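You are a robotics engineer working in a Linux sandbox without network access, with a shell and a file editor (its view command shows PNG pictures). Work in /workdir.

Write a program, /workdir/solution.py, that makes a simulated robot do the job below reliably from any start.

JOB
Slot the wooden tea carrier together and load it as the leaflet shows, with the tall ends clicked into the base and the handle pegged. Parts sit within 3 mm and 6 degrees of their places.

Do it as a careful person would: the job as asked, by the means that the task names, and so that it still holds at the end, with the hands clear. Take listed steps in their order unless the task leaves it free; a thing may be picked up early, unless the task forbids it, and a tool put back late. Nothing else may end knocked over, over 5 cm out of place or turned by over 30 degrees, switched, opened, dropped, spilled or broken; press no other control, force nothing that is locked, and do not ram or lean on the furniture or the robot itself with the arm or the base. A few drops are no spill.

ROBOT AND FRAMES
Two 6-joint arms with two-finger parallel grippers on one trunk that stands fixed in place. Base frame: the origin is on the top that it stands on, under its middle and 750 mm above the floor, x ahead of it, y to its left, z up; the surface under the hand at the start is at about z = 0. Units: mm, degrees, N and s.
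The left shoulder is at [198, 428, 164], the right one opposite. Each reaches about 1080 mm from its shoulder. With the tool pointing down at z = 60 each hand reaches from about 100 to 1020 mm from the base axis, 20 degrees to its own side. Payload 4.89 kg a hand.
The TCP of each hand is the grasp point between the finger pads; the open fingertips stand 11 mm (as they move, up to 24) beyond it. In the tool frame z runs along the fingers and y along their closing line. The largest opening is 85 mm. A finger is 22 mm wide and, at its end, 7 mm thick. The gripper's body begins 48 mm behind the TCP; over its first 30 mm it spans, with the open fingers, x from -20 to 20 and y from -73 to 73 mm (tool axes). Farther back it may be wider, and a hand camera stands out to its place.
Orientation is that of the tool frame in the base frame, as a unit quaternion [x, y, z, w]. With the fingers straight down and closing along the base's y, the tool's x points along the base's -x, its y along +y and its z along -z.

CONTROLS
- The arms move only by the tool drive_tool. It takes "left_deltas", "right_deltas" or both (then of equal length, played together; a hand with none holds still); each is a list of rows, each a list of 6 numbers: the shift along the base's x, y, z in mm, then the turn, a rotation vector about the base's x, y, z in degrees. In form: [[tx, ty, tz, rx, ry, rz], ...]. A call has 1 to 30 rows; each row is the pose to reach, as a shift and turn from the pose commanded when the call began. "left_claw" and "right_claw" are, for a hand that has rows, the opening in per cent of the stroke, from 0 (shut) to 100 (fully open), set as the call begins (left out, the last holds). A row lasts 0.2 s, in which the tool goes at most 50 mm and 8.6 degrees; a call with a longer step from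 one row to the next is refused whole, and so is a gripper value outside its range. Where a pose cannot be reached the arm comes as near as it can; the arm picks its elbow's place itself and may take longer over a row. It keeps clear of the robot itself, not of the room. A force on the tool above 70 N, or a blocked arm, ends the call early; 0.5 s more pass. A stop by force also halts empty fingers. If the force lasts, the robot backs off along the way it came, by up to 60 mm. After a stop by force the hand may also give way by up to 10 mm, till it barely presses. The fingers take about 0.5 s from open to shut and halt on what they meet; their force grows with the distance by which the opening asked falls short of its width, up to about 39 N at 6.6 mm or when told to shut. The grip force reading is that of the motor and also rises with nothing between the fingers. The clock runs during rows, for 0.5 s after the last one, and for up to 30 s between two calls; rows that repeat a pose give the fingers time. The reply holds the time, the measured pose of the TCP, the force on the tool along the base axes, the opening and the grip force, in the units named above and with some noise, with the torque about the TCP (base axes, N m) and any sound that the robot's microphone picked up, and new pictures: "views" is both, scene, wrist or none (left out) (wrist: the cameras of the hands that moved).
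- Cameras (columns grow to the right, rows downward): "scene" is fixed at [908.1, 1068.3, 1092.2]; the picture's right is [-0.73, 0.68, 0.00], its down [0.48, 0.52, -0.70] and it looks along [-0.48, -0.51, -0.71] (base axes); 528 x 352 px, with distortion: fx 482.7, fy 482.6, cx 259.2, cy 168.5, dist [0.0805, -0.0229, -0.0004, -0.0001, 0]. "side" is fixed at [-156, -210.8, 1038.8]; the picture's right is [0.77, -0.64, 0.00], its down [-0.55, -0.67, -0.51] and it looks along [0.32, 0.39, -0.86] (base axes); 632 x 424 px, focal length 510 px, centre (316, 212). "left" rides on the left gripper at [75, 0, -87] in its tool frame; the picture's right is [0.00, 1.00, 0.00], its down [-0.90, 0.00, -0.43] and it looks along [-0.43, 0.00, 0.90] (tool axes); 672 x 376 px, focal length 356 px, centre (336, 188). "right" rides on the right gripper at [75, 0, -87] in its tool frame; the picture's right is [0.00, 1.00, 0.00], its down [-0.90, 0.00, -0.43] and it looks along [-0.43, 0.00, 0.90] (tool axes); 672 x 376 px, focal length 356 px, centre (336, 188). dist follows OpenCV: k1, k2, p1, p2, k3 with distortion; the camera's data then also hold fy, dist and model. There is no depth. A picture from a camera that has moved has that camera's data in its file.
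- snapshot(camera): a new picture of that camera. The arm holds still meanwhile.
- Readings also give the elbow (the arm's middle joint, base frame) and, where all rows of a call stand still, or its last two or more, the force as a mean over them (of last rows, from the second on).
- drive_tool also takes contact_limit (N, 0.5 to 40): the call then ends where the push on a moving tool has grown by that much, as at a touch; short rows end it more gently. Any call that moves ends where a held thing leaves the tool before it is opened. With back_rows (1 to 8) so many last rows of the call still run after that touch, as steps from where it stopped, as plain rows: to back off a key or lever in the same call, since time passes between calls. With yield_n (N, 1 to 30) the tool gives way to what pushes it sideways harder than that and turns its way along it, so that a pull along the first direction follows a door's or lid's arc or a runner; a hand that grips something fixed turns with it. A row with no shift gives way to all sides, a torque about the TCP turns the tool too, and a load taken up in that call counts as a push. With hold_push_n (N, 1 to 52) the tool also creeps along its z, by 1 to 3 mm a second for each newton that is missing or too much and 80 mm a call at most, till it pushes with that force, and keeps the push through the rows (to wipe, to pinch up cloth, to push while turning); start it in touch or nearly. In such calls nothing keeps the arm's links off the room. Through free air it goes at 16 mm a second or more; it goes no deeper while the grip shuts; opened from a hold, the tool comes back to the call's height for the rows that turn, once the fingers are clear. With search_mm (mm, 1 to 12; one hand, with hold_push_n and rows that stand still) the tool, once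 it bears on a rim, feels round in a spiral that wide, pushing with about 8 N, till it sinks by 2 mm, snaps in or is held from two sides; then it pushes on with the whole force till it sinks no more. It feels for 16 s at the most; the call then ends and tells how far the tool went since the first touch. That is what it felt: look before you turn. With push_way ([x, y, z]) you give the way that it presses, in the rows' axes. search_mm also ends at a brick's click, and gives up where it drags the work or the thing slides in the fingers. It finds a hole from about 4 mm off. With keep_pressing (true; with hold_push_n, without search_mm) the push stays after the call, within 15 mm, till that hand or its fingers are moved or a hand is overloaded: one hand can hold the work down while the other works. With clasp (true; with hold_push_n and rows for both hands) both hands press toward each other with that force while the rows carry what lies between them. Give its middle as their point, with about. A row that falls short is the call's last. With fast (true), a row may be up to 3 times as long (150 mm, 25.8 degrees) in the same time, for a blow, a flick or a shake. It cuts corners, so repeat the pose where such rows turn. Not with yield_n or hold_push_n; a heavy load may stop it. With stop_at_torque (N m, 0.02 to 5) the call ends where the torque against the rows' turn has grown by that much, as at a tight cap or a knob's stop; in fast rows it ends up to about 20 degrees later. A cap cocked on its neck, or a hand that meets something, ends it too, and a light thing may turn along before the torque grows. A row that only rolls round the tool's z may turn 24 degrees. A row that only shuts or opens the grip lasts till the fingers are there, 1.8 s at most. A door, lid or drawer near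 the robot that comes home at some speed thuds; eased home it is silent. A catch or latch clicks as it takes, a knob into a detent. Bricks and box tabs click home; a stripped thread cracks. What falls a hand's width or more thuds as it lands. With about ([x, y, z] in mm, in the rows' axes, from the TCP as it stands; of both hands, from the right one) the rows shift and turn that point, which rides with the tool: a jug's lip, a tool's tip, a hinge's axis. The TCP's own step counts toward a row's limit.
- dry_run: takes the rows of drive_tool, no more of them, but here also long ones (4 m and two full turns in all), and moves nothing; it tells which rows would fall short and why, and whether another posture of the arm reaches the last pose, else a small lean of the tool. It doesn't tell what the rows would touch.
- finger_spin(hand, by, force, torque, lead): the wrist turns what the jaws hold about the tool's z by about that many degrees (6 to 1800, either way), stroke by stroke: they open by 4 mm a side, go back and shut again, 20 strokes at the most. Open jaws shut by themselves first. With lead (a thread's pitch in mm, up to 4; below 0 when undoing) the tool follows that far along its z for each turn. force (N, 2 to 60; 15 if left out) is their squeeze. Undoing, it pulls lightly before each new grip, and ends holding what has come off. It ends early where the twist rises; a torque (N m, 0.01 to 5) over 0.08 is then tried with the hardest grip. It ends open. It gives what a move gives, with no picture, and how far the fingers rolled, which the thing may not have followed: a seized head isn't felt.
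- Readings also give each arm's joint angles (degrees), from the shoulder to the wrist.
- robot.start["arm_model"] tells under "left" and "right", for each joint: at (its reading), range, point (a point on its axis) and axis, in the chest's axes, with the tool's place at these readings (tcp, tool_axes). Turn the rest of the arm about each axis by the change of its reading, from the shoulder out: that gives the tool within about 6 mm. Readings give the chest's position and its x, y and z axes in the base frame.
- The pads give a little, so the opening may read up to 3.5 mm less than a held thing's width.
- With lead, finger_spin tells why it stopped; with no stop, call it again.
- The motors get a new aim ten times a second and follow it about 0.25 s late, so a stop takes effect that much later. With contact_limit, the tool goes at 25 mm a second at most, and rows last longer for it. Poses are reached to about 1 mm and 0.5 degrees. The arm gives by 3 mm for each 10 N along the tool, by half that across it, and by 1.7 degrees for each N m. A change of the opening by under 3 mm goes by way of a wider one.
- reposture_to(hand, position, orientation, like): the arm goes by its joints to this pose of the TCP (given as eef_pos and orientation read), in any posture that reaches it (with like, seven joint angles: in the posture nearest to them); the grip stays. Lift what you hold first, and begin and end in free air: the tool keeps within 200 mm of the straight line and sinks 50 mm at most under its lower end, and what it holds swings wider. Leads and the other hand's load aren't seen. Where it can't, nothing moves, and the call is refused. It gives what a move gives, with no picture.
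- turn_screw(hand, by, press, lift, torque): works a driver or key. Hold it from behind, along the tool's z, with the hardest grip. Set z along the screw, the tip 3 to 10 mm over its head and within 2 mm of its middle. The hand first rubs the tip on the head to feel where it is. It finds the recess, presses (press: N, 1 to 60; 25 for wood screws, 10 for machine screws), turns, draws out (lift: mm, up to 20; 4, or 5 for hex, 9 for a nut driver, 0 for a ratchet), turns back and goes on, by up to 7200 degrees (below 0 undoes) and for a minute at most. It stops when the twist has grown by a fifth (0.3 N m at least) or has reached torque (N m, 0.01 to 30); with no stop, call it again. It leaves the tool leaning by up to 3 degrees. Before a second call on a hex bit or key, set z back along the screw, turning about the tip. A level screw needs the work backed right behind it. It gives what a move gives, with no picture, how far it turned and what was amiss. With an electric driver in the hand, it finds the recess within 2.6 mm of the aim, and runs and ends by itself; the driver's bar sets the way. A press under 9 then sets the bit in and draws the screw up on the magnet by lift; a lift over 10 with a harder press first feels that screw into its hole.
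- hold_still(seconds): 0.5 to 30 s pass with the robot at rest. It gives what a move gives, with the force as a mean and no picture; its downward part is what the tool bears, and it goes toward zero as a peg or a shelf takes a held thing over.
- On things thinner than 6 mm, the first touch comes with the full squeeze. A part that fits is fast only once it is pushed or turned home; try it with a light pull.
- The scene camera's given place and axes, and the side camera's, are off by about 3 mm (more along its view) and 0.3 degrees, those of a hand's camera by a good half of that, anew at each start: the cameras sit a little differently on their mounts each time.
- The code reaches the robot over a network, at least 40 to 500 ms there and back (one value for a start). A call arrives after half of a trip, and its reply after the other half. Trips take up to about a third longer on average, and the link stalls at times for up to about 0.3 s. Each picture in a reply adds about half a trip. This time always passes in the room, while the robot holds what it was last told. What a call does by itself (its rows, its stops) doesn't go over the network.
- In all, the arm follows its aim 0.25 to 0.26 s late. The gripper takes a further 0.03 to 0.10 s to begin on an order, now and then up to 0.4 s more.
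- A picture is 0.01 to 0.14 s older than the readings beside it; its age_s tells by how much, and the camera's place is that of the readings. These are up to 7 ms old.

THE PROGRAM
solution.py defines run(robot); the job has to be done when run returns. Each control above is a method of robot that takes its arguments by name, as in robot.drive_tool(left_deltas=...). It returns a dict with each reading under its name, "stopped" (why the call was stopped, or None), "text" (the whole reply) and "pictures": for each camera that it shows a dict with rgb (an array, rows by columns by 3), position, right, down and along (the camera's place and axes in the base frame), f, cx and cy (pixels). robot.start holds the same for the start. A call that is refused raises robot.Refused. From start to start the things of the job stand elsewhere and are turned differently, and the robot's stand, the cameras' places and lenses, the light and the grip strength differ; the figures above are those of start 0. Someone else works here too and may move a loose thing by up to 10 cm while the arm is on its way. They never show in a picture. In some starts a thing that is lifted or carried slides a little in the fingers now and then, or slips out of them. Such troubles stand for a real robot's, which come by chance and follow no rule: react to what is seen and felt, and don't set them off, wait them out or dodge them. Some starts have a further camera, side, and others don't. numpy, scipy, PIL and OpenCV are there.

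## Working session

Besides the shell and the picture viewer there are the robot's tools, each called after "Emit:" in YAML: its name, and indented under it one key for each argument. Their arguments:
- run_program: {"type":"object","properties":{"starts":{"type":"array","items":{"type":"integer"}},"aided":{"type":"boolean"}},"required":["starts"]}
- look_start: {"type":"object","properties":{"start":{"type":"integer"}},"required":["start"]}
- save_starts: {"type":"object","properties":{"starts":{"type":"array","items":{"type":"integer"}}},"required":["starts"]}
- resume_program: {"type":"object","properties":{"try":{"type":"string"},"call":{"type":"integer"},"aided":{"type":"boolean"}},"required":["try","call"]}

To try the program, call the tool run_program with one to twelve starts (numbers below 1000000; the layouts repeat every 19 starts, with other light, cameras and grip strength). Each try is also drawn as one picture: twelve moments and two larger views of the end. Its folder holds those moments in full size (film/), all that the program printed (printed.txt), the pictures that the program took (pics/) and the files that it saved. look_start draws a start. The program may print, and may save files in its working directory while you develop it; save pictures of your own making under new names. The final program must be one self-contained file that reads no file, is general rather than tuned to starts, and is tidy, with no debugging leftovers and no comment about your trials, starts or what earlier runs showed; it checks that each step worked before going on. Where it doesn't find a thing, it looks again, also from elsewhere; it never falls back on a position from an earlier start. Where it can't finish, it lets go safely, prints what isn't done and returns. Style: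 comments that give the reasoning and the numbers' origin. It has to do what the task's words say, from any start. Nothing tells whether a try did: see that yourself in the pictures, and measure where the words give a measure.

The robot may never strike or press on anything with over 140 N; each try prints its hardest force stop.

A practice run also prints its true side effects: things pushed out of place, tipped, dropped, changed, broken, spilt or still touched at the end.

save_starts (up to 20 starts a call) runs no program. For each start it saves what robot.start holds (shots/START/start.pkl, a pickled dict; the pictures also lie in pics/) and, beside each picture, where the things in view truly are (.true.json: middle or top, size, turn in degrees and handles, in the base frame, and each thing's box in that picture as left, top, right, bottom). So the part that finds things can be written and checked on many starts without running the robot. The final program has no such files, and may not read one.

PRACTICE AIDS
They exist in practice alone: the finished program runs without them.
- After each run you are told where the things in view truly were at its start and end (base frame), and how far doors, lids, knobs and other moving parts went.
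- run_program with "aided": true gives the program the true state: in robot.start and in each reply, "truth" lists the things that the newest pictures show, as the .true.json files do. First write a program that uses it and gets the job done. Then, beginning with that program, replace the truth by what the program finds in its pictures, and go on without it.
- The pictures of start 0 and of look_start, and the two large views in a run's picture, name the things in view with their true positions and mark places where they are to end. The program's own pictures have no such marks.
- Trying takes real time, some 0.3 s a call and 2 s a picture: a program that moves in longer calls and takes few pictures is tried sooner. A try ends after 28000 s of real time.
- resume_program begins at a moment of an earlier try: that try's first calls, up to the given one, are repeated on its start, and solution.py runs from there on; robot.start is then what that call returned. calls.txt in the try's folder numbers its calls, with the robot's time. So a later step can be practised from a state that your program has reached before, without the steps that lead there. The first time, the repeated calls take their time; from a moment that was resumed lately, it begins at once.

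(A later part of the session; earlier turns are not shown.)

```bash
cd /workdir && cat src/h_job.py
```

```text
# ---------------------------------------------------------------------------------------------
# The job
# ---------------------------------------------------------------------------------------------

CELL_X, CELL_Y = 76.0, 37.0  # the middles of the cells between the boards
BAR_LEVEL = GROOVE_FLOOR + WINDOW - 8  # the windows' sill
CARRIER_TOP = GROOVE_FLOOR + 134
BOARDS, CROCKERY = (TALL_END, CROSS, CENTRE, RAIL), (CUP, POT, CREAMER, LID)
ORDER = [TALL_END] * 2 + [CROSS] * 2 + [CENTRE] + [RAIL] * 2 + [BAR] + [PEG] * 2 + [CUP] * 4 + [POT, CREAMER, LID]
PUSH = {TALL_END: 16, CROSS: 8, CENTRE: 10, RAIL: 10, LID: 3}  # the catch takes at 9 N
PATIENCE = 10  # troubles in a row before the work is given up


def places_for(shape, carrier):
    """The places of a kind of part, as the leaflet shows them. Each way starts where the part
    is still some 10 mm clear of everything, for it to be measured there."""
    base = carrier[0]

    def host(kind):
        return next(thing for thing in carrier if thing.shape is kind)

    def from_above(on, at, *heights, **options):
        return Place(on, at, [moved(at, height * Z) for height in heights], **options)

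    def past_bar(on, at, height):
        """A 55 mm thing would graze the bar, so it keeps 4 mm further out till it is below."""
        _, y, foot = (inv(base.pose) @ on.pose @ at)[:3, 3]
        out = 4 * np.sign(y) * on.pose[:3, :3].T @ base.pose[:3, 1]
        under = BAR_LEVEL - 4 - foot - height
        return Place(on, at, [moved(at, shift) for shift in (
            out + (CARRIER_TOP + 10 - foot) * Z, out + under * Z, (under - 3) * Z)])

    far = 1 if base.pose[0, 1] > 0 else -1  # the side of the carrier away from the robot
    if shape in (TALL_END, CROSS):
        groove = END_GROOVE if shape is TALL_END else CROSS_GROOVE
        return [from_above(base, pose(x, 0, GROOVE_FLOOR, 90), 24, 15) for x in (-groove, groove)]
    if shape is CENTRE:  # it has 2 mm of room at either end between the tall ends
        return [from_above(base, pose(0, 0, BASE_TOP), CARRIER_TOP + 12 - BASE_TOP, 46)]
    if shape is RAIL:
        return [from_above(base, pose(0, y, BASE_TOP), 56, 46) for y in (-RAIL_NOTCH, RAIL_NOTCH)]
    if shape is BAR:  # from either end, 1 mm above the sills
        at = pose(0, 0, BAR_LEVEL + 1)
        return [Place(base, at, [moved(at, 282 * end * X)]) for end in (-1, 1)]
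    if shape is PEG:  # once half its shaft is in, it drops home by itself
        return [from_above(host(BAR), pose(x, 0, 14 - PEG_SHAFT), 46, cost=cost, drop=drop)
                for x in (-PEG_HOLE, PEG_HOLE) for cost, drop in ((0, 0), (15, 11))]
    if shape is CUP:
        return [past_bar(base, pose(x, y, BASE_TOP), 68) for x in (-CELL_X, CELL_X) for y in (-CELL_Y, CELL_Y)]
    if shape is POT:
        return [past_bar(base, pose(0, far * CELL_Y, BASE_TOP), 58)]
    if shape is CREAMER:  # the spout points outward
        return [past_bar(base, pose(0, -far * CELL_Y, BASE_TOP, -90 * far), 42)]
    return [past_bar(host(POT), pose(z=58 - 4), 10)]  # the lid's plug sinks 4 mm into the pot


class Hands:
    """The single moves: taking a thing up, fitting it into its place, and letting it go."""

    def __init__(self, rig, eyes):
        self.rig, self.eyes = rig, eyes

    def arrive(self, arm, runs_of, group):
        """Takes the hand to the start of its runs, and finds the things that they lead to."""
        self.rig.travel(arm, runs_of()[0].poses[0], runs_of())
        if group and not self.eyes.locate(arm, group):
            self.rig.travel(arm, runs_of()[0].poses[0], runs_of())

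    def grasp(self, plan, runs_of):
        """Shuts the fingers on a thing, after a last look from just above it. Returns the thing's
        pose in the tool frame."""
        rig, arm, thing, grip = self.rig, plan.arm, plan.thing, plan.grip
        rig.open(arm, grip.come)
        self.arrive(arm, runs_of, thing.group)
        tips = apply(plan.grasp, hand_balls(round(grip.come))[:, :3])[:, 2].min()
        above = apply(thing.pose, thing.shape.balls[:, :3])[:, 2].max() + 18 - tips
        rig.line(arm, moved(plan.grasp, max(arm.tool[2, 3] - plan.grasp[2, 3], above) * Z),
                 moved(plan.grasp, above * Z))
        views = [self.eyes.look(arm)]
        if not self.eyes.confirm(thing.group, views):
            raise Missing(thing.group)
        if len(thing.group) > 1:  # it has some play in its rack or its place
            fit(views, [Body([thing], [1, 1, 0, 0, 0, 1] if thing.shape.round else [0.3, 0.3, 0, 1, 0, 0.2])],
                rig.things)
        rig.settle(arm, moved(plan.grasp, above * Z), within=0.8)
        if rig.feel(arm, moved(arm.aim, -above * Z), 5):
            raise Trouble(f"the fingers met something on their way to the {thing.name}")
        rig.drive(arm, [arm.aim], 0)
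        if abs(arm.gap - grip.width) > 4:
            gap = arm.gap
            rig.open(arm, grip.come)
            raise Trouble(f"the fingers shut to {gap:.0f} mm on the {thing.name}, not to {grip.width:.0f}")
        # The pads centre the thing and square it to themselves; the rest stays as it was seen.
        return twist(untwist(inv(arm.tool) @ plan.grasp) * (1, 0, 1, 0, 1, 0)) @ inv(grip.tool)

    def take(self, plan):
        rig, arm, thing = self.rig, plan.arm, plan.thing
        arm.grip, arm.held = self.grasp(plan, lambda: plan.taking(rig.things)), thing
        thing.leave()
        rig.line(arm, moved(arm.aim, 20 * Z), speed=12)
        rig.line(arm, lifted(arm.aim, arm.gap, arm.load))

    def side_view(self, plan):
        """The other hand's picture of the held part and its joint. The holding hand's own camera
        lies in the plane in which a part can slide between the pads, and sees little of that."""
        arm, thing = plan.arm, plan.thing
        corners = itertools.product(*zip(thing.shape.low, thing.shape.high))
        points = np.vstack([apply(thing.pose, list(corners)), apply(plan.goal, thing.shape.middle)])
        if thing.shape is BAR:  # its leading half and the carrier's near half
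            start = plan.tools()[0] @ plan.hold
            ahead = np.sign((inv(start) @ plan.goal)[0, 3])
            points = apply(start, [(x * ahead, y, z) for x in (0, 260) for y in (-40, 40) for z in (-60, 20)])
        across = np.degrees(np.arctan2(arm.tool[1, 1], arm.tool[0, 1]))
        return self.eyes.view_of([self.rig.other(arm)], points, (280, 340, 400), (35, 45, 55),
                                 (across, across + 180), [thing], plan.putting())

    def measure(self, plan, views):
        """Fits the held part and what it goes into together, to views of both. What the cameras
        and the arms' readings are off by then drops out."""
        things, arm, held, host = self.rig.things, plan.arm, plan.thing, plan.place.host
        play = 1.5 if held.shape.round else 0.15
        slide = 0.2 if held.shape is PEG else 3  # a peg is too dark between the pads
        part = Body([held], [slide, play, slide, 0.15, slide, 0.15], arm.tool)
        bodies = [] if host is GROUND else [levelled(host.group)]
        fit(views, bodies, things, self.rig.other(arm), (3, 2))
        if held.shape is not PEG:
            find_in_hand(views, part, things)
        fit(views, [*bodies, part], things, self.rig.other(arm))
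        if host.shape in (BAR, POT):  # these lie loose in the carrier
            fit(views, [Body([host], [3, 1 if host.shape is BAR else 3, 0.3, 0.1, 0.1, 0.3])], things)
        arm.grip = inv(arm.tool) @ held.pose

    def lower(self, plan):
        """Lowers the held part into its place by feel. Returns whether it got home."""
        rig, arm, shape = self.rig, plan.arm, plan.thing.shape
        way, foot = plan.tools()[:-1], arm.grip[:3, 3]

        def short():
            return plan.thing.pose[2, 3] - plan.goal[2, 3]

        if shape in (CENTRE, *CROCKERY):
            rig.settle(arm, way[0], foot, 0.8)
        if any(rig.feel(arm, tool, 2.5) for tool in way[1:]):  # a harder touch turns it in the pads
            return False
        rig.settle(arm, way[-1], foot, 0.4 if shape in PUSH else 0.8)
        rig.heard.clear()
        rig.feel(arm, moved(arm.aim, -(short() + 5) * Z), 5 if shape in PUSH else 3, 2)
        if shape in PUSH and plan.place.host is not GROUND:
            search = {"search_mm": 3} if short() > 2.5 else {}
            rig.drive(arm, [arm.aim] * (2 if search else 5), hold_push_n=PUSH[shape], push_way=[0, 0, -1], **search)
        if shape is TALL_END and plan.place.host.shape is BASE:
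            return any("snap" in sound for sound in rig.heard)
        return short() < 3.5 and tilt_of(inv(plan.goal) @ plan.thing.pose) < 1.5

    def slide(self, plan):
        """Slides the bar on by one stage: into the first window, up to the second, into that, or
        home. A miss would push the light carrier along unfelt, so each stage is looked at."""
        rig, arm = self.rig, plan.arm
        start, *_, home = plan.tools()
        way = unit(home[:3, 3] - start[:3, 3])
        short = (plan.goal[:3, 3] - plan.thing.pose[:3, 3]) @ way
        for face in (267, 39):  # how short it is when its tip meets a tall end
            if abs(short - face) < 4:
                rig.feel(arm, moved(arm.aim, (short - face - 12) * way), 5)
                short = face + 12
        if short > 267 or 39 < short < 60:
            tip = 149 * np.sign(plan.thing.pose[:3, 0] @ way), 0, 7
            rig.settle(arm, moved(home, -short * way), apply(arm.grip, tip))
        stop = next((stop for stop in (255, 51, 28) if stop < short - 6), 0)
        return not rig.feel(arm, moved(arm.aim, (short - stop) * way), 5, 6) and stop == 0

    def peg(self, plan):
        """Tries for the hole in hops along the pads, where the peg may have slid. Rubbing about
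        for it would drag the bar along."""
        rig, arm = self.rig, plan.arm
        start, home = plan.tools()
        along, height = unit(np.cross(home[:3, 1], Z)), start[2, 3] - home[2, 3]
        for shift in (0, 3.5, -3.5, 7, -7):
            above = moved(home, shift * along + height * Z)
            if not rig.feel(arm, above, 3):
                rig.settle(arm, above, arm.grip[:3, 3], 0.6)
                rig.feel(arm, moved(arm.aim, ((plan.place.drop or -8) - height) * Z), 3, 2)
            short = arm.tool[2, 3] - home[2, 3]
            if short < PEG_SHAFT - 10:
                return True
            height = short + 4
            rig.line(arm, moved(arm.aim, 4 * Z))
        return False

    def back_out(self, plan):
        """Takes the held part back along its way, by feel."""
        *way, home = plan.tools()
        for tool in way[::-1]:
            if norm(tool[:3, 3] - home[:3, 3]) > norm(plan.arm.tool[:3, 3] - home[:3, 3]) + 1:
                self.rig.feel(plan.arm, tool, 6, 8)

    def seat(self, plan):
        """Measures the held part at the start of its way and fits it, a few times if need be."""
        rig, arm, thing, host = self.rig, plan.arm, plan.thing, plan.place.host
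        fitting = self.lower
        if host.group[0].shape is BASE:
            fitting = {BAR: self.slide, PEG: self.peg}.get(thing.shape, fitting)
        observer = None
        for attempt in range(10 if fitting == self.slide else 3):
            if fitting != self.slide or attempt == 0:
                self.back_out(plan)
                rig.line(arm, plan.tools()[0], speed=20)
            views = [self.eyes.look(arm)]
            if not thing.shape.round and host is not GROUND:
                observer = self.eyes.look(observer.arm) if observer else self.side_view(plan)
                views += [observer] if observer else []
            self.measure(plan, views)
            if rig.room_for(arm, plan.putting(), down_to=-4) < -4:
                break
            if fitting(plan):
                thing.pose = plan.goal
                if host is not GROUND:
                    thing.join(host)
                self.let_go(plan)
                return
        self.back_out(plan)
        raise Trouble(f"the {thing.name} does not go into its place as it is held")

    def let_go(self, plan):
        rig, arm = self.rig, plan.arm
        arm.held = None
        rig.open(arm, plan.grip.go)
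        rig.line(arm, moved(arm.aim, 30 * Z), speed=10)
        rig.line(arm, lifted(arm.aim, arm.gap))

    def put(self, plan):
        host = plan.place.host
        self.arrive(plan.arm, plan.putting, [] if host is GROUND else host.group)
        self.seat(plan)

    def reseat(self, plan):
        """Grasps a part that sits badly as it was held before, and fits it anew."""
        plan.turn_in = HERE
        plan.arm.grip, plan.arm.held = self.grasp(plan, plan.putting), plan.thing
        plan.thing.leave()
        self.seat(plan)

    def draw(self, plan):
        """Slides the carrier over the table by a tall end."""
        self.grasp(plan, plan.putting)
        start = plan.arm.tool
        self.rig.feel(plan.arm, plan.tools()[-1], 20, 3)  # it slides at under 6 N
        carrier = Body(plan.thing.group)
        carrier.place(plan.arm.tool @ inv(start) @ carrier.frame)
        levelled(plan.thing.group)
        self.let_go(plan)
        self.eyes.locate(plan.arm, plan.thing.group)

    def peg_top(self, plan):
        """How far the top of a peg is above its proper height, as the shut fingers feel it."""
        rig, arm = self.rig, plan.arm
        tips = apply(arm.aim, [(x, 0, fingertip(0)) for x in (-9, 9)])
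        lowest = tips[tips[:, 2] < tips[:, 2].min() + 2].mean(0)
        tool = moved(arm.aim, apply(plan.goal, (0, 0, 50)) - lowest)
        rig.drive(arm, [arm.aim], 0)
        rig.line(arm, moved(tool, (arm.aim[2, 3] - tool[2, 3]) * Z))
        rig.feel(arm, moved(tool, -8 * Z), 3, 2)
        height = arm.tool[2, 3] - tool[2, 3]
        rig.line(arm, lifted(arm.aim, 0))
        return height

    def rise(self):
        """After a trouble, takes both hands straight up into free air, by feel."""
        for arm in self.rig.arms:
            for _ in range(3):
                top = lifted(arm.tool, arm.gap, arm.load)
                if top[2, 3] < arm.tool[2, 3] + 8 or not self.rig.feel(arm, top, 8, 8):
                    break


class Job:
    """Works through the leaflet, and finds a way on after each trouble."""

    def __init__(self, robot):
        self.rig = Rig(robot)
        self.eyes, self.planner = Eyes(self.rig), Planner(self.rig)
        self.hands = Hands(self.rig, self.eyes)
        self.plan, self.puts = None, 0  # the plan in hand, and the tries to put its thing down
        self.fitted = {}  # for each thing in the carrier, the plan that brought it there
        self.askew = []   # things in the carrier that do not sit right
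        self.lost = []    # groups of things that have to be found again
        self.inspections = 0

    @property
    def carrier(self):
        return next((thing.group for thing in self.rig.things if thing.shape is BASE), [])

    @property
    def holder(self):
        return next((arm for arm in self.rig.arms if arm.held), None)

    def to_do(self):
        """The parts that are not yet in the carrier, in the leaflet's order."""
        shapes = list(ORDER)
        for thing in self.carrier[1:]:
            shapes.remove(thing.shape)
        return shapes

    def loose(self, shape):
        return [thing for thing in self.rig.things if thing.shape is shape and thing not in self.carrier]

    def free_places(self, shape):
        taken = [thing.pose[:3, 3] for thing in self.carrier if thing.shape is shape]
        return [place for place in places_for(shape, self.carrier)
                if all(norm(place.pose[:3, 3] - at) > 25 for at in taken)]

    # --- the steps ---

    def step(self):
        if self.lost:
            self.eyes.find_again(self.lost[0])
            self.lost.pop(0)
        elif self.holder:
            self.put_down()
        elif self.askew:
            self.plan, self.puts = self.fitted[self.askew.pop()], 1
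            self.hands.reseat(self.plan)
            self.check(self.plan)
        elif self.to_do():
            self.take_next()
        else:
            self.inspect()

    def shoulder_room(self):
        """How far the tall ends' necks and the bar's tips are from the nearer arm's axis."""
        corners = [(a * x, b * y, 0) for x, y in ((114, 28), (149, 9)) for a in (-1, 1) for b in (-1, 1)]
        corners = apply(self.carrier[0].pose, corners)[:, :2]
        return min(norm(corners - arm.hub[:2]).min() for arm in self.rig.arms)

    def take_next(self):
        # A shoulder sweeps 222 mm wide at the carrier's height. The first tall end is a handle
        # by which the carrier can be drawn out of that.
        if len(self.carrier) == 2 and self.shoulder_room() < 222:
            if self.shift_carrier(lambda: self.shoulder_room() > 235):
                return
        shape = self.to_do()[0]

        def direct():
            return self.planner.choose(self.loose(shape), self.free_places(shape))

        plan = direct()
        for thing in self.loose(shape) if shape in (BAR, *CROCKERY) else ():  # these stand firm
            plan = plan or self.planner.relay(thing, self.free_places(shape))
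        if plan:
            self.plan, self.puts = plan, 0
            self.hands.take(plan)
        elif not self.shift_carrier(direct):
            raise Trouble(f"no hand can bring the {shape.name} to its place")

    def shift_carrier(self, good):
        """Draws the carrier to the nearest free pose that is `good`. Returns whether it could."""
        ends = [thing for thing in self.carrier if thing.shape is TALL_END]
        body = Body(self.carrier)
        start = body.frame
        others = KEEP_OUT + [thing for thing in self.rig.things if thing not in self.carrier]
        shifts = [(far * np.cos(a), far * np.sin(a), 0, yaw) for far in (0, 15, 30, 45, 70, 100)
                  for a in np.arange(12 if far else 1) * np.pi / 6 for yaw in (0, -12, 12, -25, 25)]
        for shift in sorted(shifts, key=lambda shift: norm(shift[:2]) + 3 * abs(shift[3]))[1:] if ends else ():
            way = sweep([start, start @ pose(*shift)])
            gaps = gaps_to(others, np.array([np.c_[apply(T, BASE.balls[:, :3]), BASE.balls[:, 3]] for T in way]))
            if gaps.min() < min(gaps[0], 12) - 0.5:
                continue
            body.place(way[-1])
            worth_it = good()
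            body.place(start)
            for end in ends if worth_it else ():
                slot = inv(start) @ end.pose
                plan = self.planner.in_place(end, Place(self.carrier[0], pose(*shift) @ slot, [slot]))
                if plan:
                    self.plan = plan
                    self.hands.draw(plan)
                    print("The carrier is drawn to where the arms have room.")
                    return True
        return False

    def put_down(self):
        """Takes the held thing to its place. If that fails twice as it is held, it goes back
        to its rack or to the table, to be taken anew."""
        arm, planner = self.holder, self.planner
        if self.puts:
            thing, plan = arm.held, None
            homes = self.free_places(thing.shape) if self.puts < 2 else []
            for places in filter(None, (homes, planner.slots(thing), planner.spots(thing))):
                plan = plan or planner.best_put(arm, thing, self.plan.grip, places)[1]
            if plan is None:
                raise Trouble(f"there is no room to put the {thing.name} down")
            self.plan = plan
        self.puts += 1
        self.hands.put(self.plan)
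        if self.plan.thing in self.carrier:
            self.check(self.plan)

    # --- the checks ---

    def check(self, plan):
        """Makes sure that the part just let go sits in its place. A tall end's click has told."""
        thing = plan.thing
        self.fitted[thing] = plan
        if thing.shape is PEG:
            height = self.hands.peg_top(plan)
            if abs(height) > 4:
                thing.leave()
                raise Missing([thing], f"the peg's top is felt {height:+.0f} mm off its height")
        elif thing.shape is not TALL_END:
            views = [self.eyes.look(plan.arm)]
            if not self.sits(thing, views):
                views += filter(None, [self.eyes.close_view([thing], (50, 60, 40))])
                if not self.sits(thing, views):
                    self.askew.append(thing)
                    raise Trouble(f"the {thing.name} does not sit right")
        print(f"The {thing.name} is in its place.")

    def sits(self, thing, views):
        """Whether the views show a thing within 2.3 mm and 4 degrees of its place. That leaves
        the rest of the 3 mm and 6 degrees for the error of seeing."""
        things, plan = self.rig.things, self.fitted[thing]
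        rest = [other for other in self.carrier if other is not thing]
        carrier = levelled(rest)
        for loose in {view.arm for view in views[1:]} - {views[0].arm} or [None]:
            fit(views, [carrier], things, loose, (3, 2, 1))
        thing.pose = plan.goal
        fit(views, [carrier, Body([thing], [3] * 6)], things, loose, (3, 2, 1, 0.5))
        off = inv(plan.goal) @ thing.pose
        shift = norm(apply(off, thing.shape.middle) - thing.shape.middle)
        good = support(views, [thing], things) > 0.3 and shift < 2.3 and tilt_of(off) < 4
        if good and thing.shape in BOARDS:  # its joints hold it closer than it is seen
            thing.pose = plan.goal
        return good

    def inspect(self):
        self.inspections += 1

    # --- the whole ---

    def work(self):
        self.eyes.survey()
        troubles, least_left, shaken = 0, len(ORDER), False
        while self.to_do() or self.askew or not self.inspections:
            try:
                if shaken:
                    self.hands.rise()
                shaken = False
                self.step()
            except Trouble as trouble:
                print(f"Trouble: {trouble}.")
                troubles, shaken = troubles + 1, True
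                if troubles > PATIENCE:
                    raise
                if isinstance(trouble, Missing):
                    self.lost.append(trouble.group)
                elif self.plan and not self.lost:
                    self.planner.shunned.append((self.plan.arm, self.plan.tools()[-1] if self.holder else self.plan.grasp))
            if len(self.to_do()) < least_left:
                troubles, least_left = 0, len(self.to_do())

    def finish(self):
        """Puts down what is still held, takes the hands clear and tells what is not done."""
        for _ in range(4):
            try:
                self.hands.rise()
                if self.holder:
                    self.puts = 2
                    self.put_down()
                for arm in self.rig.arms:
                    self.rig.travel(arm, lifted(arm.tool, arm.gap) if 0 else moved(arm.tool, max(320 - arm.tool[2, 3], 0) * Z), alone=True)
                break
            except Trouble as trouble:
                print(f"Trouble: {trouble}.")
        left = [f"{shape.name} not in its place" for shape in self.to_do()]
        left += [f"{thing.name} not sitting right" for thing in self.askew]
        print("Not done: " + ", ".join(left) + "." if left else "The carrier is assembled and loaded.")


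def run(robot):
    job = Job(robot)
    try:
        job.work()
    except Trouble as trouble:
        print(f"Giving up: {trouble}.")
    finally:
        job.finish()
```

```bash
cd /workdir && cat dev/log.py; cat build.sh blob.sh; cat dev/k1.py; cat dev/lg.sh; cat dev/tr.py
```

```text
# ---- development log (not part of the final program) ----
import pickle, time, base64, zlib, io, traceback, builtins
np.set_printoptions(precision=1, suppress=True, linewidth=200)
LOG = None
def log(*a):
    global LOG
    LOG = LOG or open('log.txt', 'a')
    builtins.print(*a, file=LOG, flush=True)
def print(*a):
    log('>>', *a)
    if 'is in its place' not in a[0]: builtins.print(f'#{Counting.it.n}', *a)
def pp(T): return np.r_[T[:3,3],Rotation.from_matrix(T[:3,:3]).as_euler('ZYX',degrees=True)].round(1)
class Counting:
    def __init__(s, robot, n=0): s.r, s.n, s.start, s.Refused, s.seen = robot, n, robot.start, robot.Refused, {}; Counting.it = s; s.t0 = time.time()
    def __getattr__(s, name):
        f = getattr(s.r, name)
        def call(**k):
            out = f(**k); s.n += 1; s.last = out
            if name != 'snapshot':
                a = 'left' if 'left_deltas' in k else 'right'
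                extra = [l for l in out['text'].splitlines() if ':' not in l[:24] or l.startswith(('heard', 'stopped', 'note'))]
                log(f'   #{s.n} t{out["time_s"]:.0f}', a[0], len(k[a + '_deltas']), {q: v for q, v in k.items() if 'deltas' not in q} or '', np.array(out[a + '_eef_pos']), 'F', np.array(out[a + '_force']), 'gap', out[a + '_finger_gap'], *extra)
            else:
                log(f'   #{s.n} snap', k['camera'])
                if out.get('truth'): pickle.dump(out['truth'], open(f'truth_{s.n}.pkl', 'wb'))
            return out
        return call
def _named():
    g = {k: v for k, v in globals().items() if isinstance(v, (type, Shape, Thing)) and getattr(v, '__module__', None) == Thing.__module__}
    return g
def save_state(job):
    ids = {id(v): k for k, v in _named().items()}; ids[id(job.rig.robot)] = 'ROBOT'
    class P(pickle.Pickler):
        def persistent_id(s, o): return ids.get(id(o))
    pics = {k: {q: v for q, v in p.items() if q != 'rgb'} for k, p in job.rig.robot.start['pictures'].items()}
    with open(f'state_{job.rig.robot.n}.pkl', 'wb') as f: P(f).dump((job, pics))
def load_state(robot, data):
    g = dict(_named(), ROBOT=robot)
    class U(pickle.Unpickler):
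        def persistent_load(s, k): return g[k]
    job, pics = U(io.BytesIO(data)).load()
    robot.start = dict(robot.start, pictures={k: dict(p, rgb=np.zeros((376, 672, 3), np.uint8)) for k, p in pics.items()})
    return job
def shot(view, members, things, name, s=2):
    im = cv2.resize(view.rgb[:, :, ::-1], None, fx=s, fy=s, interpolation=cv2.INTER_CUBIC)
    P, _, _ = edges_in(view, list(members), things)
    for p in (view.project(P) + .5) * s - .5: cv2.circle(im, tuple(np.round(p * 8).astype(int)), 6, (0, 255, 0), -1, cv2.LINE_AA, 3)
    cv2.imwrite(name + '.jpg', im[::-1, ::-1])
def wrapped(cls, name):
    def deco(g):
        f = getattr(cls, name); setattr(cls, name, lambda *a, **k: g(f, *a, **k))
    return deco
@wrapped(Job, 'step')
def _(f, s):
    save_state(s); log(f'== step at #{s.rig.robot.n} real {time.time() - s.rig.robot.t0:.0f}s cpu {time.process_time():.0f}s'); return f(s)
@wrapped(Hands, 'grasp')
def _(f, s, plan, r):
    log('GRASP', plan.thing.name, pp(plan.thing.pose), plan.arm.name, 'grip', pp(plan.grip.tool), 'to', plan.place.host.name, pp(plan.place.at), 'drop', plan.place.drop)
    h = f(s, plan, r); log(' grasped at', pp(plan.thing.pose), 'hold off', untwist(h @ plan.grip.tool)); return h
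@wrapped(Hands, 'measure')
def _(f, s, plan, views):
    g, h = plan.arm.grip, plan.place.host.pose; f(s, plan, views); T = s.rig.things
    log(' measured', len(views), 'slip', untwist(plan.arm.grip @ inv(g)), 'host moved', untwist(inv(h) @ plan.place.host.pose), 'support', [round(support([v], [plan.thing], T), 2) for v in views], 'to goal', pp(inv(plan.goal) @ plan.thing.pose))
    for k, v in enumerate(views): shot(v, plan.place.host.group + [plan.thing], T, f'm{s.rig.robot.n}_{k}')
for _name in ('lower', 'slide', 'peg'):
    @wrapped(Hands, _name)
    def _(f, s, plan, _name=_name):
        ok = f(s, plan); log(' ', _name, ok, pp(inv(plan.goal) @ plan.thing.pose)); return ok
@wrapped(Hands, 'peg_top')
def _(f, s, plan):
    h = f(s, plan); log(' peg top', round(h, 1)); return h
@wrapped(Job, 'sits')
def _(f, s, thing, views):
    seen = []; real = support
    def spy(v, m, t):
        seen.append((real(v, m, t), pp(inv(s.fitted[thing].goal) @ thing.pose))); return seen[-1][0]
    globals()['support'] = spy
    try: ok = f(s, thing, views)
    finally: globals()['support'] = real
    log(' sits', thing.name, ok, len(views), *[f'{a:.2f} {b}' for a, b in seen])
    for k, v in enumerate(views): shot(v, s.carrier, s.rig.things, f'c{s.rig.robot.n}_{k}')
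    return ok
@wrapped(Eyes, 'confirm')
def _(f, s, group, views, *a):
    b = group[0].pose; ok = f(s, group, views, *a)
    log(' confirm', group[0].name, ok, untwist(inv(b) @ group[0].pose)[[0, 1, 5]], round(support(views, group, s.rig.things), 2)); return ok
@wrapped(Eyes, 'survey')
def _(f, s):
    f(s)
    for t in s.rig.things:
        if t is t.group[0]: log(' found', t.name, pp(t.pose))
    for a in s.rig.arms: log(' eye', a.name, untwist(a.eye), round(a.level, 1))
_run = run
def run(robot):
    if 'BLOB' in globals():
        robot = Counting(robot, CALL); job = load_state(robot, zlib.decompress(base64.b64decode(BLOB))); job.rig.read(robot.start)
        job.eyes.survey = lambda: None
        globals()['Job'] = lambda robot: job
    else:
        robot = Counting(robot)
    try: _run(robot)
    finally: log(f'== end at #{robot.n} real {time.time() - robot.t0:.0f}s cpu {time.process_time():.0f}s')
#!/bin/bash
# usage: build.sh [dev files...]
cd /workdir && cat src/*.py "$@" > solution.py && python3 -m py_compile solution.py && wc -l solution.py
#!/bin/bash
# usage: blob.sh runs/NNN_startK CALL  -> dev/blob.py
python3 -c "
import base64,zlib,sys
print('\nBLOB=%r\nCALL=%s\n'%(base64.b64encode(zlib.compress(open('$1/state_$2.pkl','rb').read())).decode(),$2))" > /workdir/dev/blob.py
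"whole job on the kinematic stand-in, with seeing and feeling left out"
import warnings; warnings.simplefilter('ignore')
exec(open('/workdir/dev/vt.py').read()); exec(open('/workdir/dev/fake.py').read())
def look(s,arm):
    s.robot.pics+=1
    return Sight(arm,s.rig.other(arm),arm.tool,arm.q,s.robot.start['pictures'][arm.name])
Eyes.look=look; Eyes.confirm=lambda *a,**k: True
def fit(*a,**k): pass
def support(*a,**k): return 1
Hands.measure=lambda *a: None
def lower(s,plan): s.rig.line(plan.arm,plan.putting()[0].poses[-1]); return True
Hands.lower=lower; Hands.slide=lambda s,p: lower(s,p); Hands.peg=lambda s,p: lower(s,p); Hands.peg_top=lambda *a: 0
Job.inspect=lambda s: setattr(s,'inspections',1)
_grasp=Hands.grasp
def grasp(s,plan,r):
    s.rig.robot.width=plan.grip.width
    lean=np.degrees(np.arccos(-plan.grasp[2,2]))
    out.append(f'{plan.thing.name[:3]}:{plan.arm.name[0]}'+(f'{lean:.0f}' if lean>1 else '')+('>T' if plan.place.host is GROUND else '')+(f'>{pp(inv(plan.thing.pose)@plan.place.pose)[[0,1,3]].round()}' if plan.thing.group[0].shape is BASE else ''))
    return _grasp(s,plan,r)
Hands.grasp=grasp
def survey(s):
    s.rig.things=layout(n)
    for a in s.rig.arms: s.rig.line(a,moved(a.tool,(420-a.tool[2,3])*Z))
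Eyes.survey=survey
_print=print
def print(*a,**k):
    if not a[0].startswith('The'): out.append('<<'+a[0]+'>>')
PATIENCE=3
if __name__=='__main__':
  for n in map(int,sys.argv[1:]):
    rb=KinRobot(n); out=[]; t0=time.time(); run(rb)
    _print(n,f'{time.time()-t0:.0f}s calls {rb.calls} rows {rb.rows} pics {rb.pics}',' '.join(out),flush=True)
#!/bin/bash
# lg.sh run from to : log lines between two call numbers
awk -v a=$2 -v b=$3 '/^   #[0-9]+ /{n=substr($1,2)+0} n>=a && n<=b' /workdir/runs/$1/log.txt | sed 's/np.float64//g; s/\(left\|right\) joints allow[^]]*]//g; s/stopped in row \([0-9]*\).*tool got/STOP\1/; s/contact_limit/cl/; s/  */ /g' | cut -c1-${4:-170}
"tr.py run name from to : truth of things whose name contains `name` at snapshots"
import pickle,glob,sys,re
run,name,a,b=sys.argv[1],sys.argv[2],int(sys.argv[3]),int(sys.argv[4]); last={}
zmin=float(sys.argv[5]) if len(sys.argv)>5 else -1
for n in sorted(int(re.findall(r'\d+',f.split('/')[-1])[0]) for f in glob.glob(f'runs/{run}/truth_*.pkl')):
    if a<=n<=b:
        t=[(x['centre'],x['yaw'],x['tilt']) for x in pickle.load(open(f'runs/{run}/truth_{n}.pkl','rb')) if name in x['name'] and x['centre'][2]>zmin]
        if t and t!=last: print(n,*t); last=t
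## 22 Dec 13:10
src: a_geometry b_arms c_motion d_vision e_find f_eyes g_plan h_job. Survey+calibrate works on real sim (run 011, state_41.pkl). shots/N/found.pkl = found layout (dev/vt.py layout(n)); dev/p1.py = offline plan check.
dev/state.py: Counting, save_state, load_state, shot; ./blob.sh runs/X CALL -> dev/blob.py (BLOB, CALL) for resume.
Offline infeasible so far: creamer turn (1,15), bar corridor (8,13), lying peg (8), near-base things (8 creamer,10 lid,11 bar+peg,13 peg,17 pot)
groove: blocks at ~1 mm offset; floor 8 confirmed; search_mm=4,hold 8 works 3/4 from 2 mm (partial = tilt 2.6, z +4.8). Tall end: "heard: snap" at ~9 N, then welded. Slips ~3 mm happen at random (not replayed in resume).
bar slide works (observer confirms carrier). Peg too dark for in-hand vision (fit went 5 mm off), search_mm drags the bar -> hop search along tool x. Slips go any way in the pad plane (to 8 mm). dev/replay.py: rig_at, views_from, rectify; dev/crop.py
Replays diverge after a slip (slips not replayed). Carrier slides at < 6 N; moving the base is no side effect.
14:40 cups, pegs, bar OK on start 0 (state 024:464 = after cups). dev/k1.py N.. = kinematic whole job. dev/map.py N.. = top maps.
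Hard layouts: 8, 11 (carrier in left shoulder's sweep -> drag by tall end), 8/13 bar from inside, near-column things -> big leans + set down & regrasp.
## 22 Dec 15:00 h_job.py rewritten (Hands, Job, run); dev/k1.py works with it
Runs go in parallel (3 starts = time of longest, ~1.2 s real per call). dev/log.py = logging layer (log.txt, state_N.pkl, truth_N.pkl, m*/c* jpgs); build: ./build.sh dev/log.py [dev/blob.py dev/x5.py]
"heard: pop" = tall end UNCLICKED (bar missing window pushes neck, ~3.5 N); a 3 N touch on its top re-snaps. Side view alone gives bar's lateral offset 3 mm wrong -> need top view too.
```

View /workdir/v/sv.png

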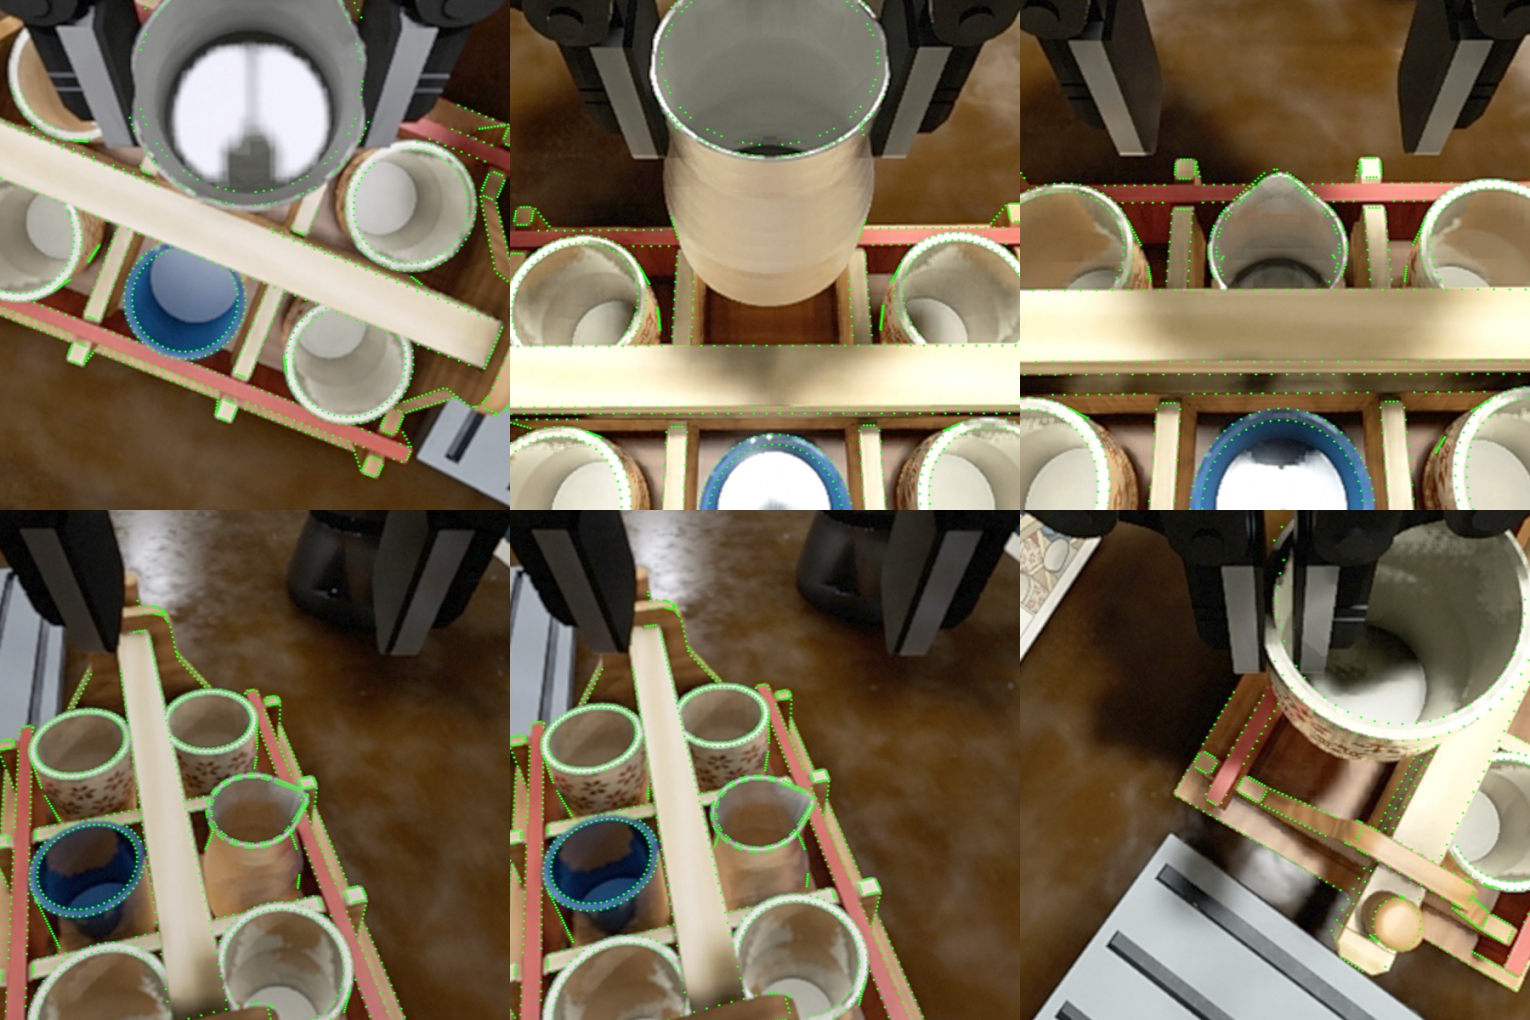

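```bash
cd /workdir && ls runs | tail -8; cat dev/vt.py dev/fake.py dev/replay.py dev/map.py; cat dev/x5.py
```

```text
021_start0
022_start0
023_start0
024_start0
025_start1
025_start2
025_start3
026_start3
import sys, glob, pickle, time
src=''.join(open(f).read() for f in sorted(glob.glob('/workdir/src/*.py')))
exec(src)
np.set_printoptions(precision=2, suppress=True, linewidth=170)
def load(f): return pickle.load(open(f,'rb'))
class FakeRobot:
    def __init__(s,n=0): s.start=load(f'/workdir/shots/{n}/start.pkl')
    class Refused(Exception): pass
def view_of(f, rig):
    d=load(f); rig.read(d['read']); p=d['pic']
    arm=min(rig.arms,key=lambda a:norm(a.tool[:3,3]-p['position']))
    arm.tool=moved(camera_pose(p)@inv(arm.lens),arm.level*Z)
    return View(arm,rig.other(arm),p)
SH={'grooved base':BASE,'tall end':TALL_END,'cross board':CROSS,'centre board':CENTRE,'side rail':RAIL,'handle bar':BAR,'locking peg':PEG,'flowered tea cup':CUP,'steel creamer':CREAMER,'blue sugar pot':POT,'blue pot lid':LID}
def draw(view, members, things=(), s=2, crop=None, gain=1.0):
    im=(255*(view.rgb[:,:,::-1]/255.)**(1/gain)).astype(np.uint8)
    im=cv2.resize(im,None,fx=s,fy=s,interpolation=cv2.INTER_CUBIC)
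    P,T,E=edges_in(view,list(members),things)
    uv=(view.project(P)+.5)*s-.5
    for p in uv: cv2.circle(im,tuple(np.round(p*8).astype(int)),6,(0,255,0),-1,cv2.LINE_AA,3)
    if crop is not None and len(uv):
        a=np.maximum(uv.min(0)-crop*s,0).astype(int); b=(uv.max(0)+crop*s).astype(int); im=im[a[1]:b[1],a[0]:b[0]]
    return np.ascontiguousarray(im[::-1,::-1])
def sheet(ims,name,width=1600):
    rows=[];row=[];w=0
    for i in ims:
        if row and w+i.shape[1]>width: rows.append(row);row=[];w=0
        row.append(i);w+=i.shape[1]+3
    rows.append(row)
    rows=[np.hstack([np.pad(i,((0,max(j.shape[0] for j in r)-i.shape[0]+3),(0,3),(0,0))) for i in r]) for r in rows]
    W=max(r.shape[1] for r in rows)
    cv2.imwrite(f'/workdir/v/{name}.png',np.vstack([np.pad(r,((0,0),(0,W-r.shape[1]),(0,0))) for r in rows]))
def pp(T): return np.r_[T[:3,3],Rotation.from_matrix(T[:3,:3]).as_euler('ZYX',degrees=True)]
exec(open('/workdir/dev/truth.py').read())
def pic_of(png):
    p=json.load(open(png[:-4]+'.json')); p=p.get('camera',p); p={k:np.array(v) if isinstance(v,list) else v for k,v in p.items()}
    p['rgb']=cv2.imread(png)[:,:,::-1].copy(); return p
def survey_of(n):
    d=sorted(glob.glob(f'/workdir/runs/007_start{n}')+glob.glob(f'/workdir/runs/010_start{n}'))[-1]
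    rb=FakeRobot(n); rig=Rig(rb); views=[]
    for a in rig.arms: a.tool=moved(a.tool,(420-a.tool[2,3])*Z); a.q=a.solve(a.tool)[0]
    for f in sorted(glob.glob(d+'/pics/*.png')):
        if '/000_' in f: continue
        arm=[a for a in rig.arms if a.name in f.split('/')[-1]][0]
        p=dict(rb.start['pictures'][arm.name]); p.update(pic_of(f))
        arm.tool=camera_pose(p)@inv(arm.lens); arm.q=arm.solve(arm.tool)[0]
        views.append(View(arm,rig.other(arm),p))
    return rig,views
def layout(n):
    "the things of a layout, from the survey's finds"
    KN={k.shape.name:k for k in KITS}; things=[]
    for name,T in load(f'/workdir/shots/{n}/found.pkl'):
        if name=='creamer': T=[t for t in kit_from_truth(truth_of(n)) if t.shape is CREAMER][0].pose
        things+=[Thing(LEAFLET,T)] if name=='leaflet' else KN[name].at(T)
    return things
class KinRobot:
    "kinematic stand-in: rows are reached exactly; pictures are blank"
    class Refused(Exception): pass
    def __init__(s,n):
        s.start=load(f'/workdir/shots/{n}/start.pkl'); s.rig=Rig(s); s.state=dict(s.start); s.n=s.calls=0; s.rows=0; s.pics=0
    def drive_tool(s,**k):
        s.calls+=1
        for a in s.rig.arms:
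            rows=k.get(a.name+'_deltas')
            if rows:
                R=np.array([[0]*6]+rows); d=np.array([delta(twist(p),twist(q)) for p,q in zip(R,R[1:])])
                assert len(rows)<=30 and norm(d[:,:3]).max()<=50 and norm(d[:,3:]).max()<=8.6,(len(rows),norm(d[:,:3]).max(),norm(d[:,3:]).max())
                s.rows+=len(rows)
                T=twist(np.array(rows[-1])); T[:3,:3]=T[:3,:3]@a.aim[:3,:3]; T[:3,3]+=a.aim[:3,3]; a.aim=T
                q=a.solve(T)[0]; assert not np.isnan(q[0]),T
                s.state[a.name+'_eef_pos']=T[:3,3].tolist(); s.state[a.name+'_orientation']=Rotation.from_matrix(T[:3,:3]).as_quat(); s.state[a.name+'_joint angles']=np.insert(q,2,0)
                if a.name+'_claw' in k: s.state[a.name+'_finger_gap']=k[a.name+'_claw']*.85 or s.width
        return dict(s.state,stopped=None,text='')
    def snapshot(s,camera):
        s.pics+=1
        a=[a for a in s.rig.arms if a.name==camera][0]; C=a.aim@a.lens
        return dict(pictures={camera:dict(s.start['pictures'][camera],right=C[:3,0],down=C[:3,1],along=C[:3,2],position=C[:3,3])})
import warnings; warnings.simplefilter('ignore')
exec(open('/workdir/dev/vt.py').read()); _pp=pp
exec(open('/workdir/dev/state.py').read())
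def rig_at(run, call, n=0):
    return load_state(FakeRobot(n), base64.b64encode(zlib.compress(open(f'/workdir/runs/{run}/state_{call}.pkl','rb').read())))
def views_from(rig, run, names, gaps):
    "views for pictures like '357_left'; both arms are put where these pictures were taken"
    pics=[]
    for nm,g in zip(names,gaps):
        arm=[a for a in rig.arms if a.name in nm][0]
        p=dict(rig.robot.start['pictures'][arm.name]); p.update(pic_of(f'/workdir/runs/{run}/pics/{nm}.png'))
        arm.tool=moved(camera_pose(p)@inv(arm.lens),arm.level*Z); arm.q=arm.solve(arm.tool)[0]; arm.gap=g; pics.append((arm,p))
    return [View(a,rig.other(a),p) for a,p in pics]
def rectify(view, frame, xs, zs, gain=1.8, s=12):
    "the picture redrawn on the x-z plane of a frame, with a mm grid"
    X_,Z_=np.meshgrid(np.arange(xs[0],xs[1],1/s),np.arange(zs[1],zs[0],-1/s))
    P=apply(frame,np.stack([X_,0*X_,Z_],-1)); im=cv2.remap(view.rgb[:,:,::-1].copy(),view.project(P).astype(np.float32),None,cv2.INTER_CUBIC)
    im=(255*(im/255.)**(1/gain)).astype(np.uint8)
    for x in range(int(np.ceil(xs[0]/5))*5,int(xs[1]),5): cv2.putText(im,str(x),(int((x-xs[0])*s),12),0,.35,(0,255,255)); im[::4,int((x-xs[0])*s)]=(0,255,0)
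    for z in range(int(np.ceil(zs[0]/5))*5+5,int(zs[1]),5): cv2.putText(im,str(z),(0,int((zs[1]-z)*s)),0,.35,(0,255,255)); im[int((zs[1]-z)*s),::4]=(0,255,0)
    return im
exec(open('/workdir/dev/vt.py').read())
def top_map(things,s=.42,title='',balls=()):
    W,H=int(1500*s),int(900*s); im=np.full((H,W,3),255,np.uint8)
    def P(p): p=np.atleast_2d(p); return np.c_[(850-p[:,1])*s,(720-p[:,0])*s].round().astype(np.int32)
    for t in things+[KEEP_OUT[2]]:
        for so in t.shape.solids[:1 if t.shape is MAST else 9]:
            cv2.polylines(im,[cv2.convexHull(P(apply(t.pose,so.corners)))],True,{TALL_END:(0,0,255),PEG:(0,0,255),BAR:(0,140,0),POT:(255,0,0),LID:(255,100,0),CREAMER:(255,0,255)}.get(t.shape,(0,0,0)))
        if t.shape is CREAMER: cv2.line(im,tuple(P(t.middle)[0]),tuple(P(apply(t.pose,(40,0,0)))[0]),(255,0,255))
        if t.shape in (PEG,LID,POT): cv2.putText(im,t.name[:3],tuple(P(t.middle)[0]+(8,0)),0,.35,(0,0,0))
    for y in (-420,420):
        cv2.circle(im,tuple(P([60,y])[0]),int(77*s),(128,128,128),-1); cv2.circle(im,tuple(P([60,y])[0]),int(205*s),(200,200,200))
    for b in balls: cv2.circle(im,tuple(P(b)[0]),int(b[3]*s),(0,160,255))
    cv2.putText(im,title,(5,20),0,.7,(0,0,0)); cv2.rectangle(im,(0,0),(W-1,H-1),(0,0,0)); return im
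if __name__=='__main__' and len(sys.argv)>1: sheet([top_map(layout(int(n)),title=n) for n in sys.argv[1:]],'a',1920)

def work(s):
    rig=s.rig; arm=rig.arms[1]
    s.eyes.find_again(s.carrier); s.eyes.closer_look(s.carrier)
    def heard(tag): builtins.print(tag, rig.heard, arm.force, pp(arm.tool)[:3]); rig.heard.clear()
    rig.drive(arm,[arm.aim],0)
    def press(x):
        b=s.carrier[0].pose
        for yaw in (90,270,0,180):
            T=b@tool_at(x,0,CARRIER_TOP+24+8,yaw)
            try: rig.travel(arm,moved(T,30*Z)); break
            except NoWay: pass
        rig.line(arm,T); rig.heard.clear(); rig.feel(arm,moved(T,-14*Z),3,2); heard(f'touch {x}')
        rig.drive(arm,[arm.aim]*8,hold_push_n=16,push_way=[0,0,-1]); heard('press')
        rig.line(arm,moved(T,30*Z))
    press(114); press(-114)
    # push the neck sideways
    for step in (0.5,6):
        s.eyes.closer_look(s.carrier)
        b=s.carrier[0].pose; T=b@tool_at(114+4+11+5,0,123+24,0)
        rig.travel(arm,moved(T,60*Z)); rig.line(arm,T)
        for k in range(4 if step<1 else 1):
            rig.feel(arm,moved(arm.aim,-(3 if step<1 else 14)*b[:3,0]),8,step); heard(f'push {step}')
        rig.line(arm,T,moved(T,60*Z))
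    s.eyes.closer_look(s.carrier)
    press(114); press(-114)
Job.work=work; Job.finish=lambda s: None
```

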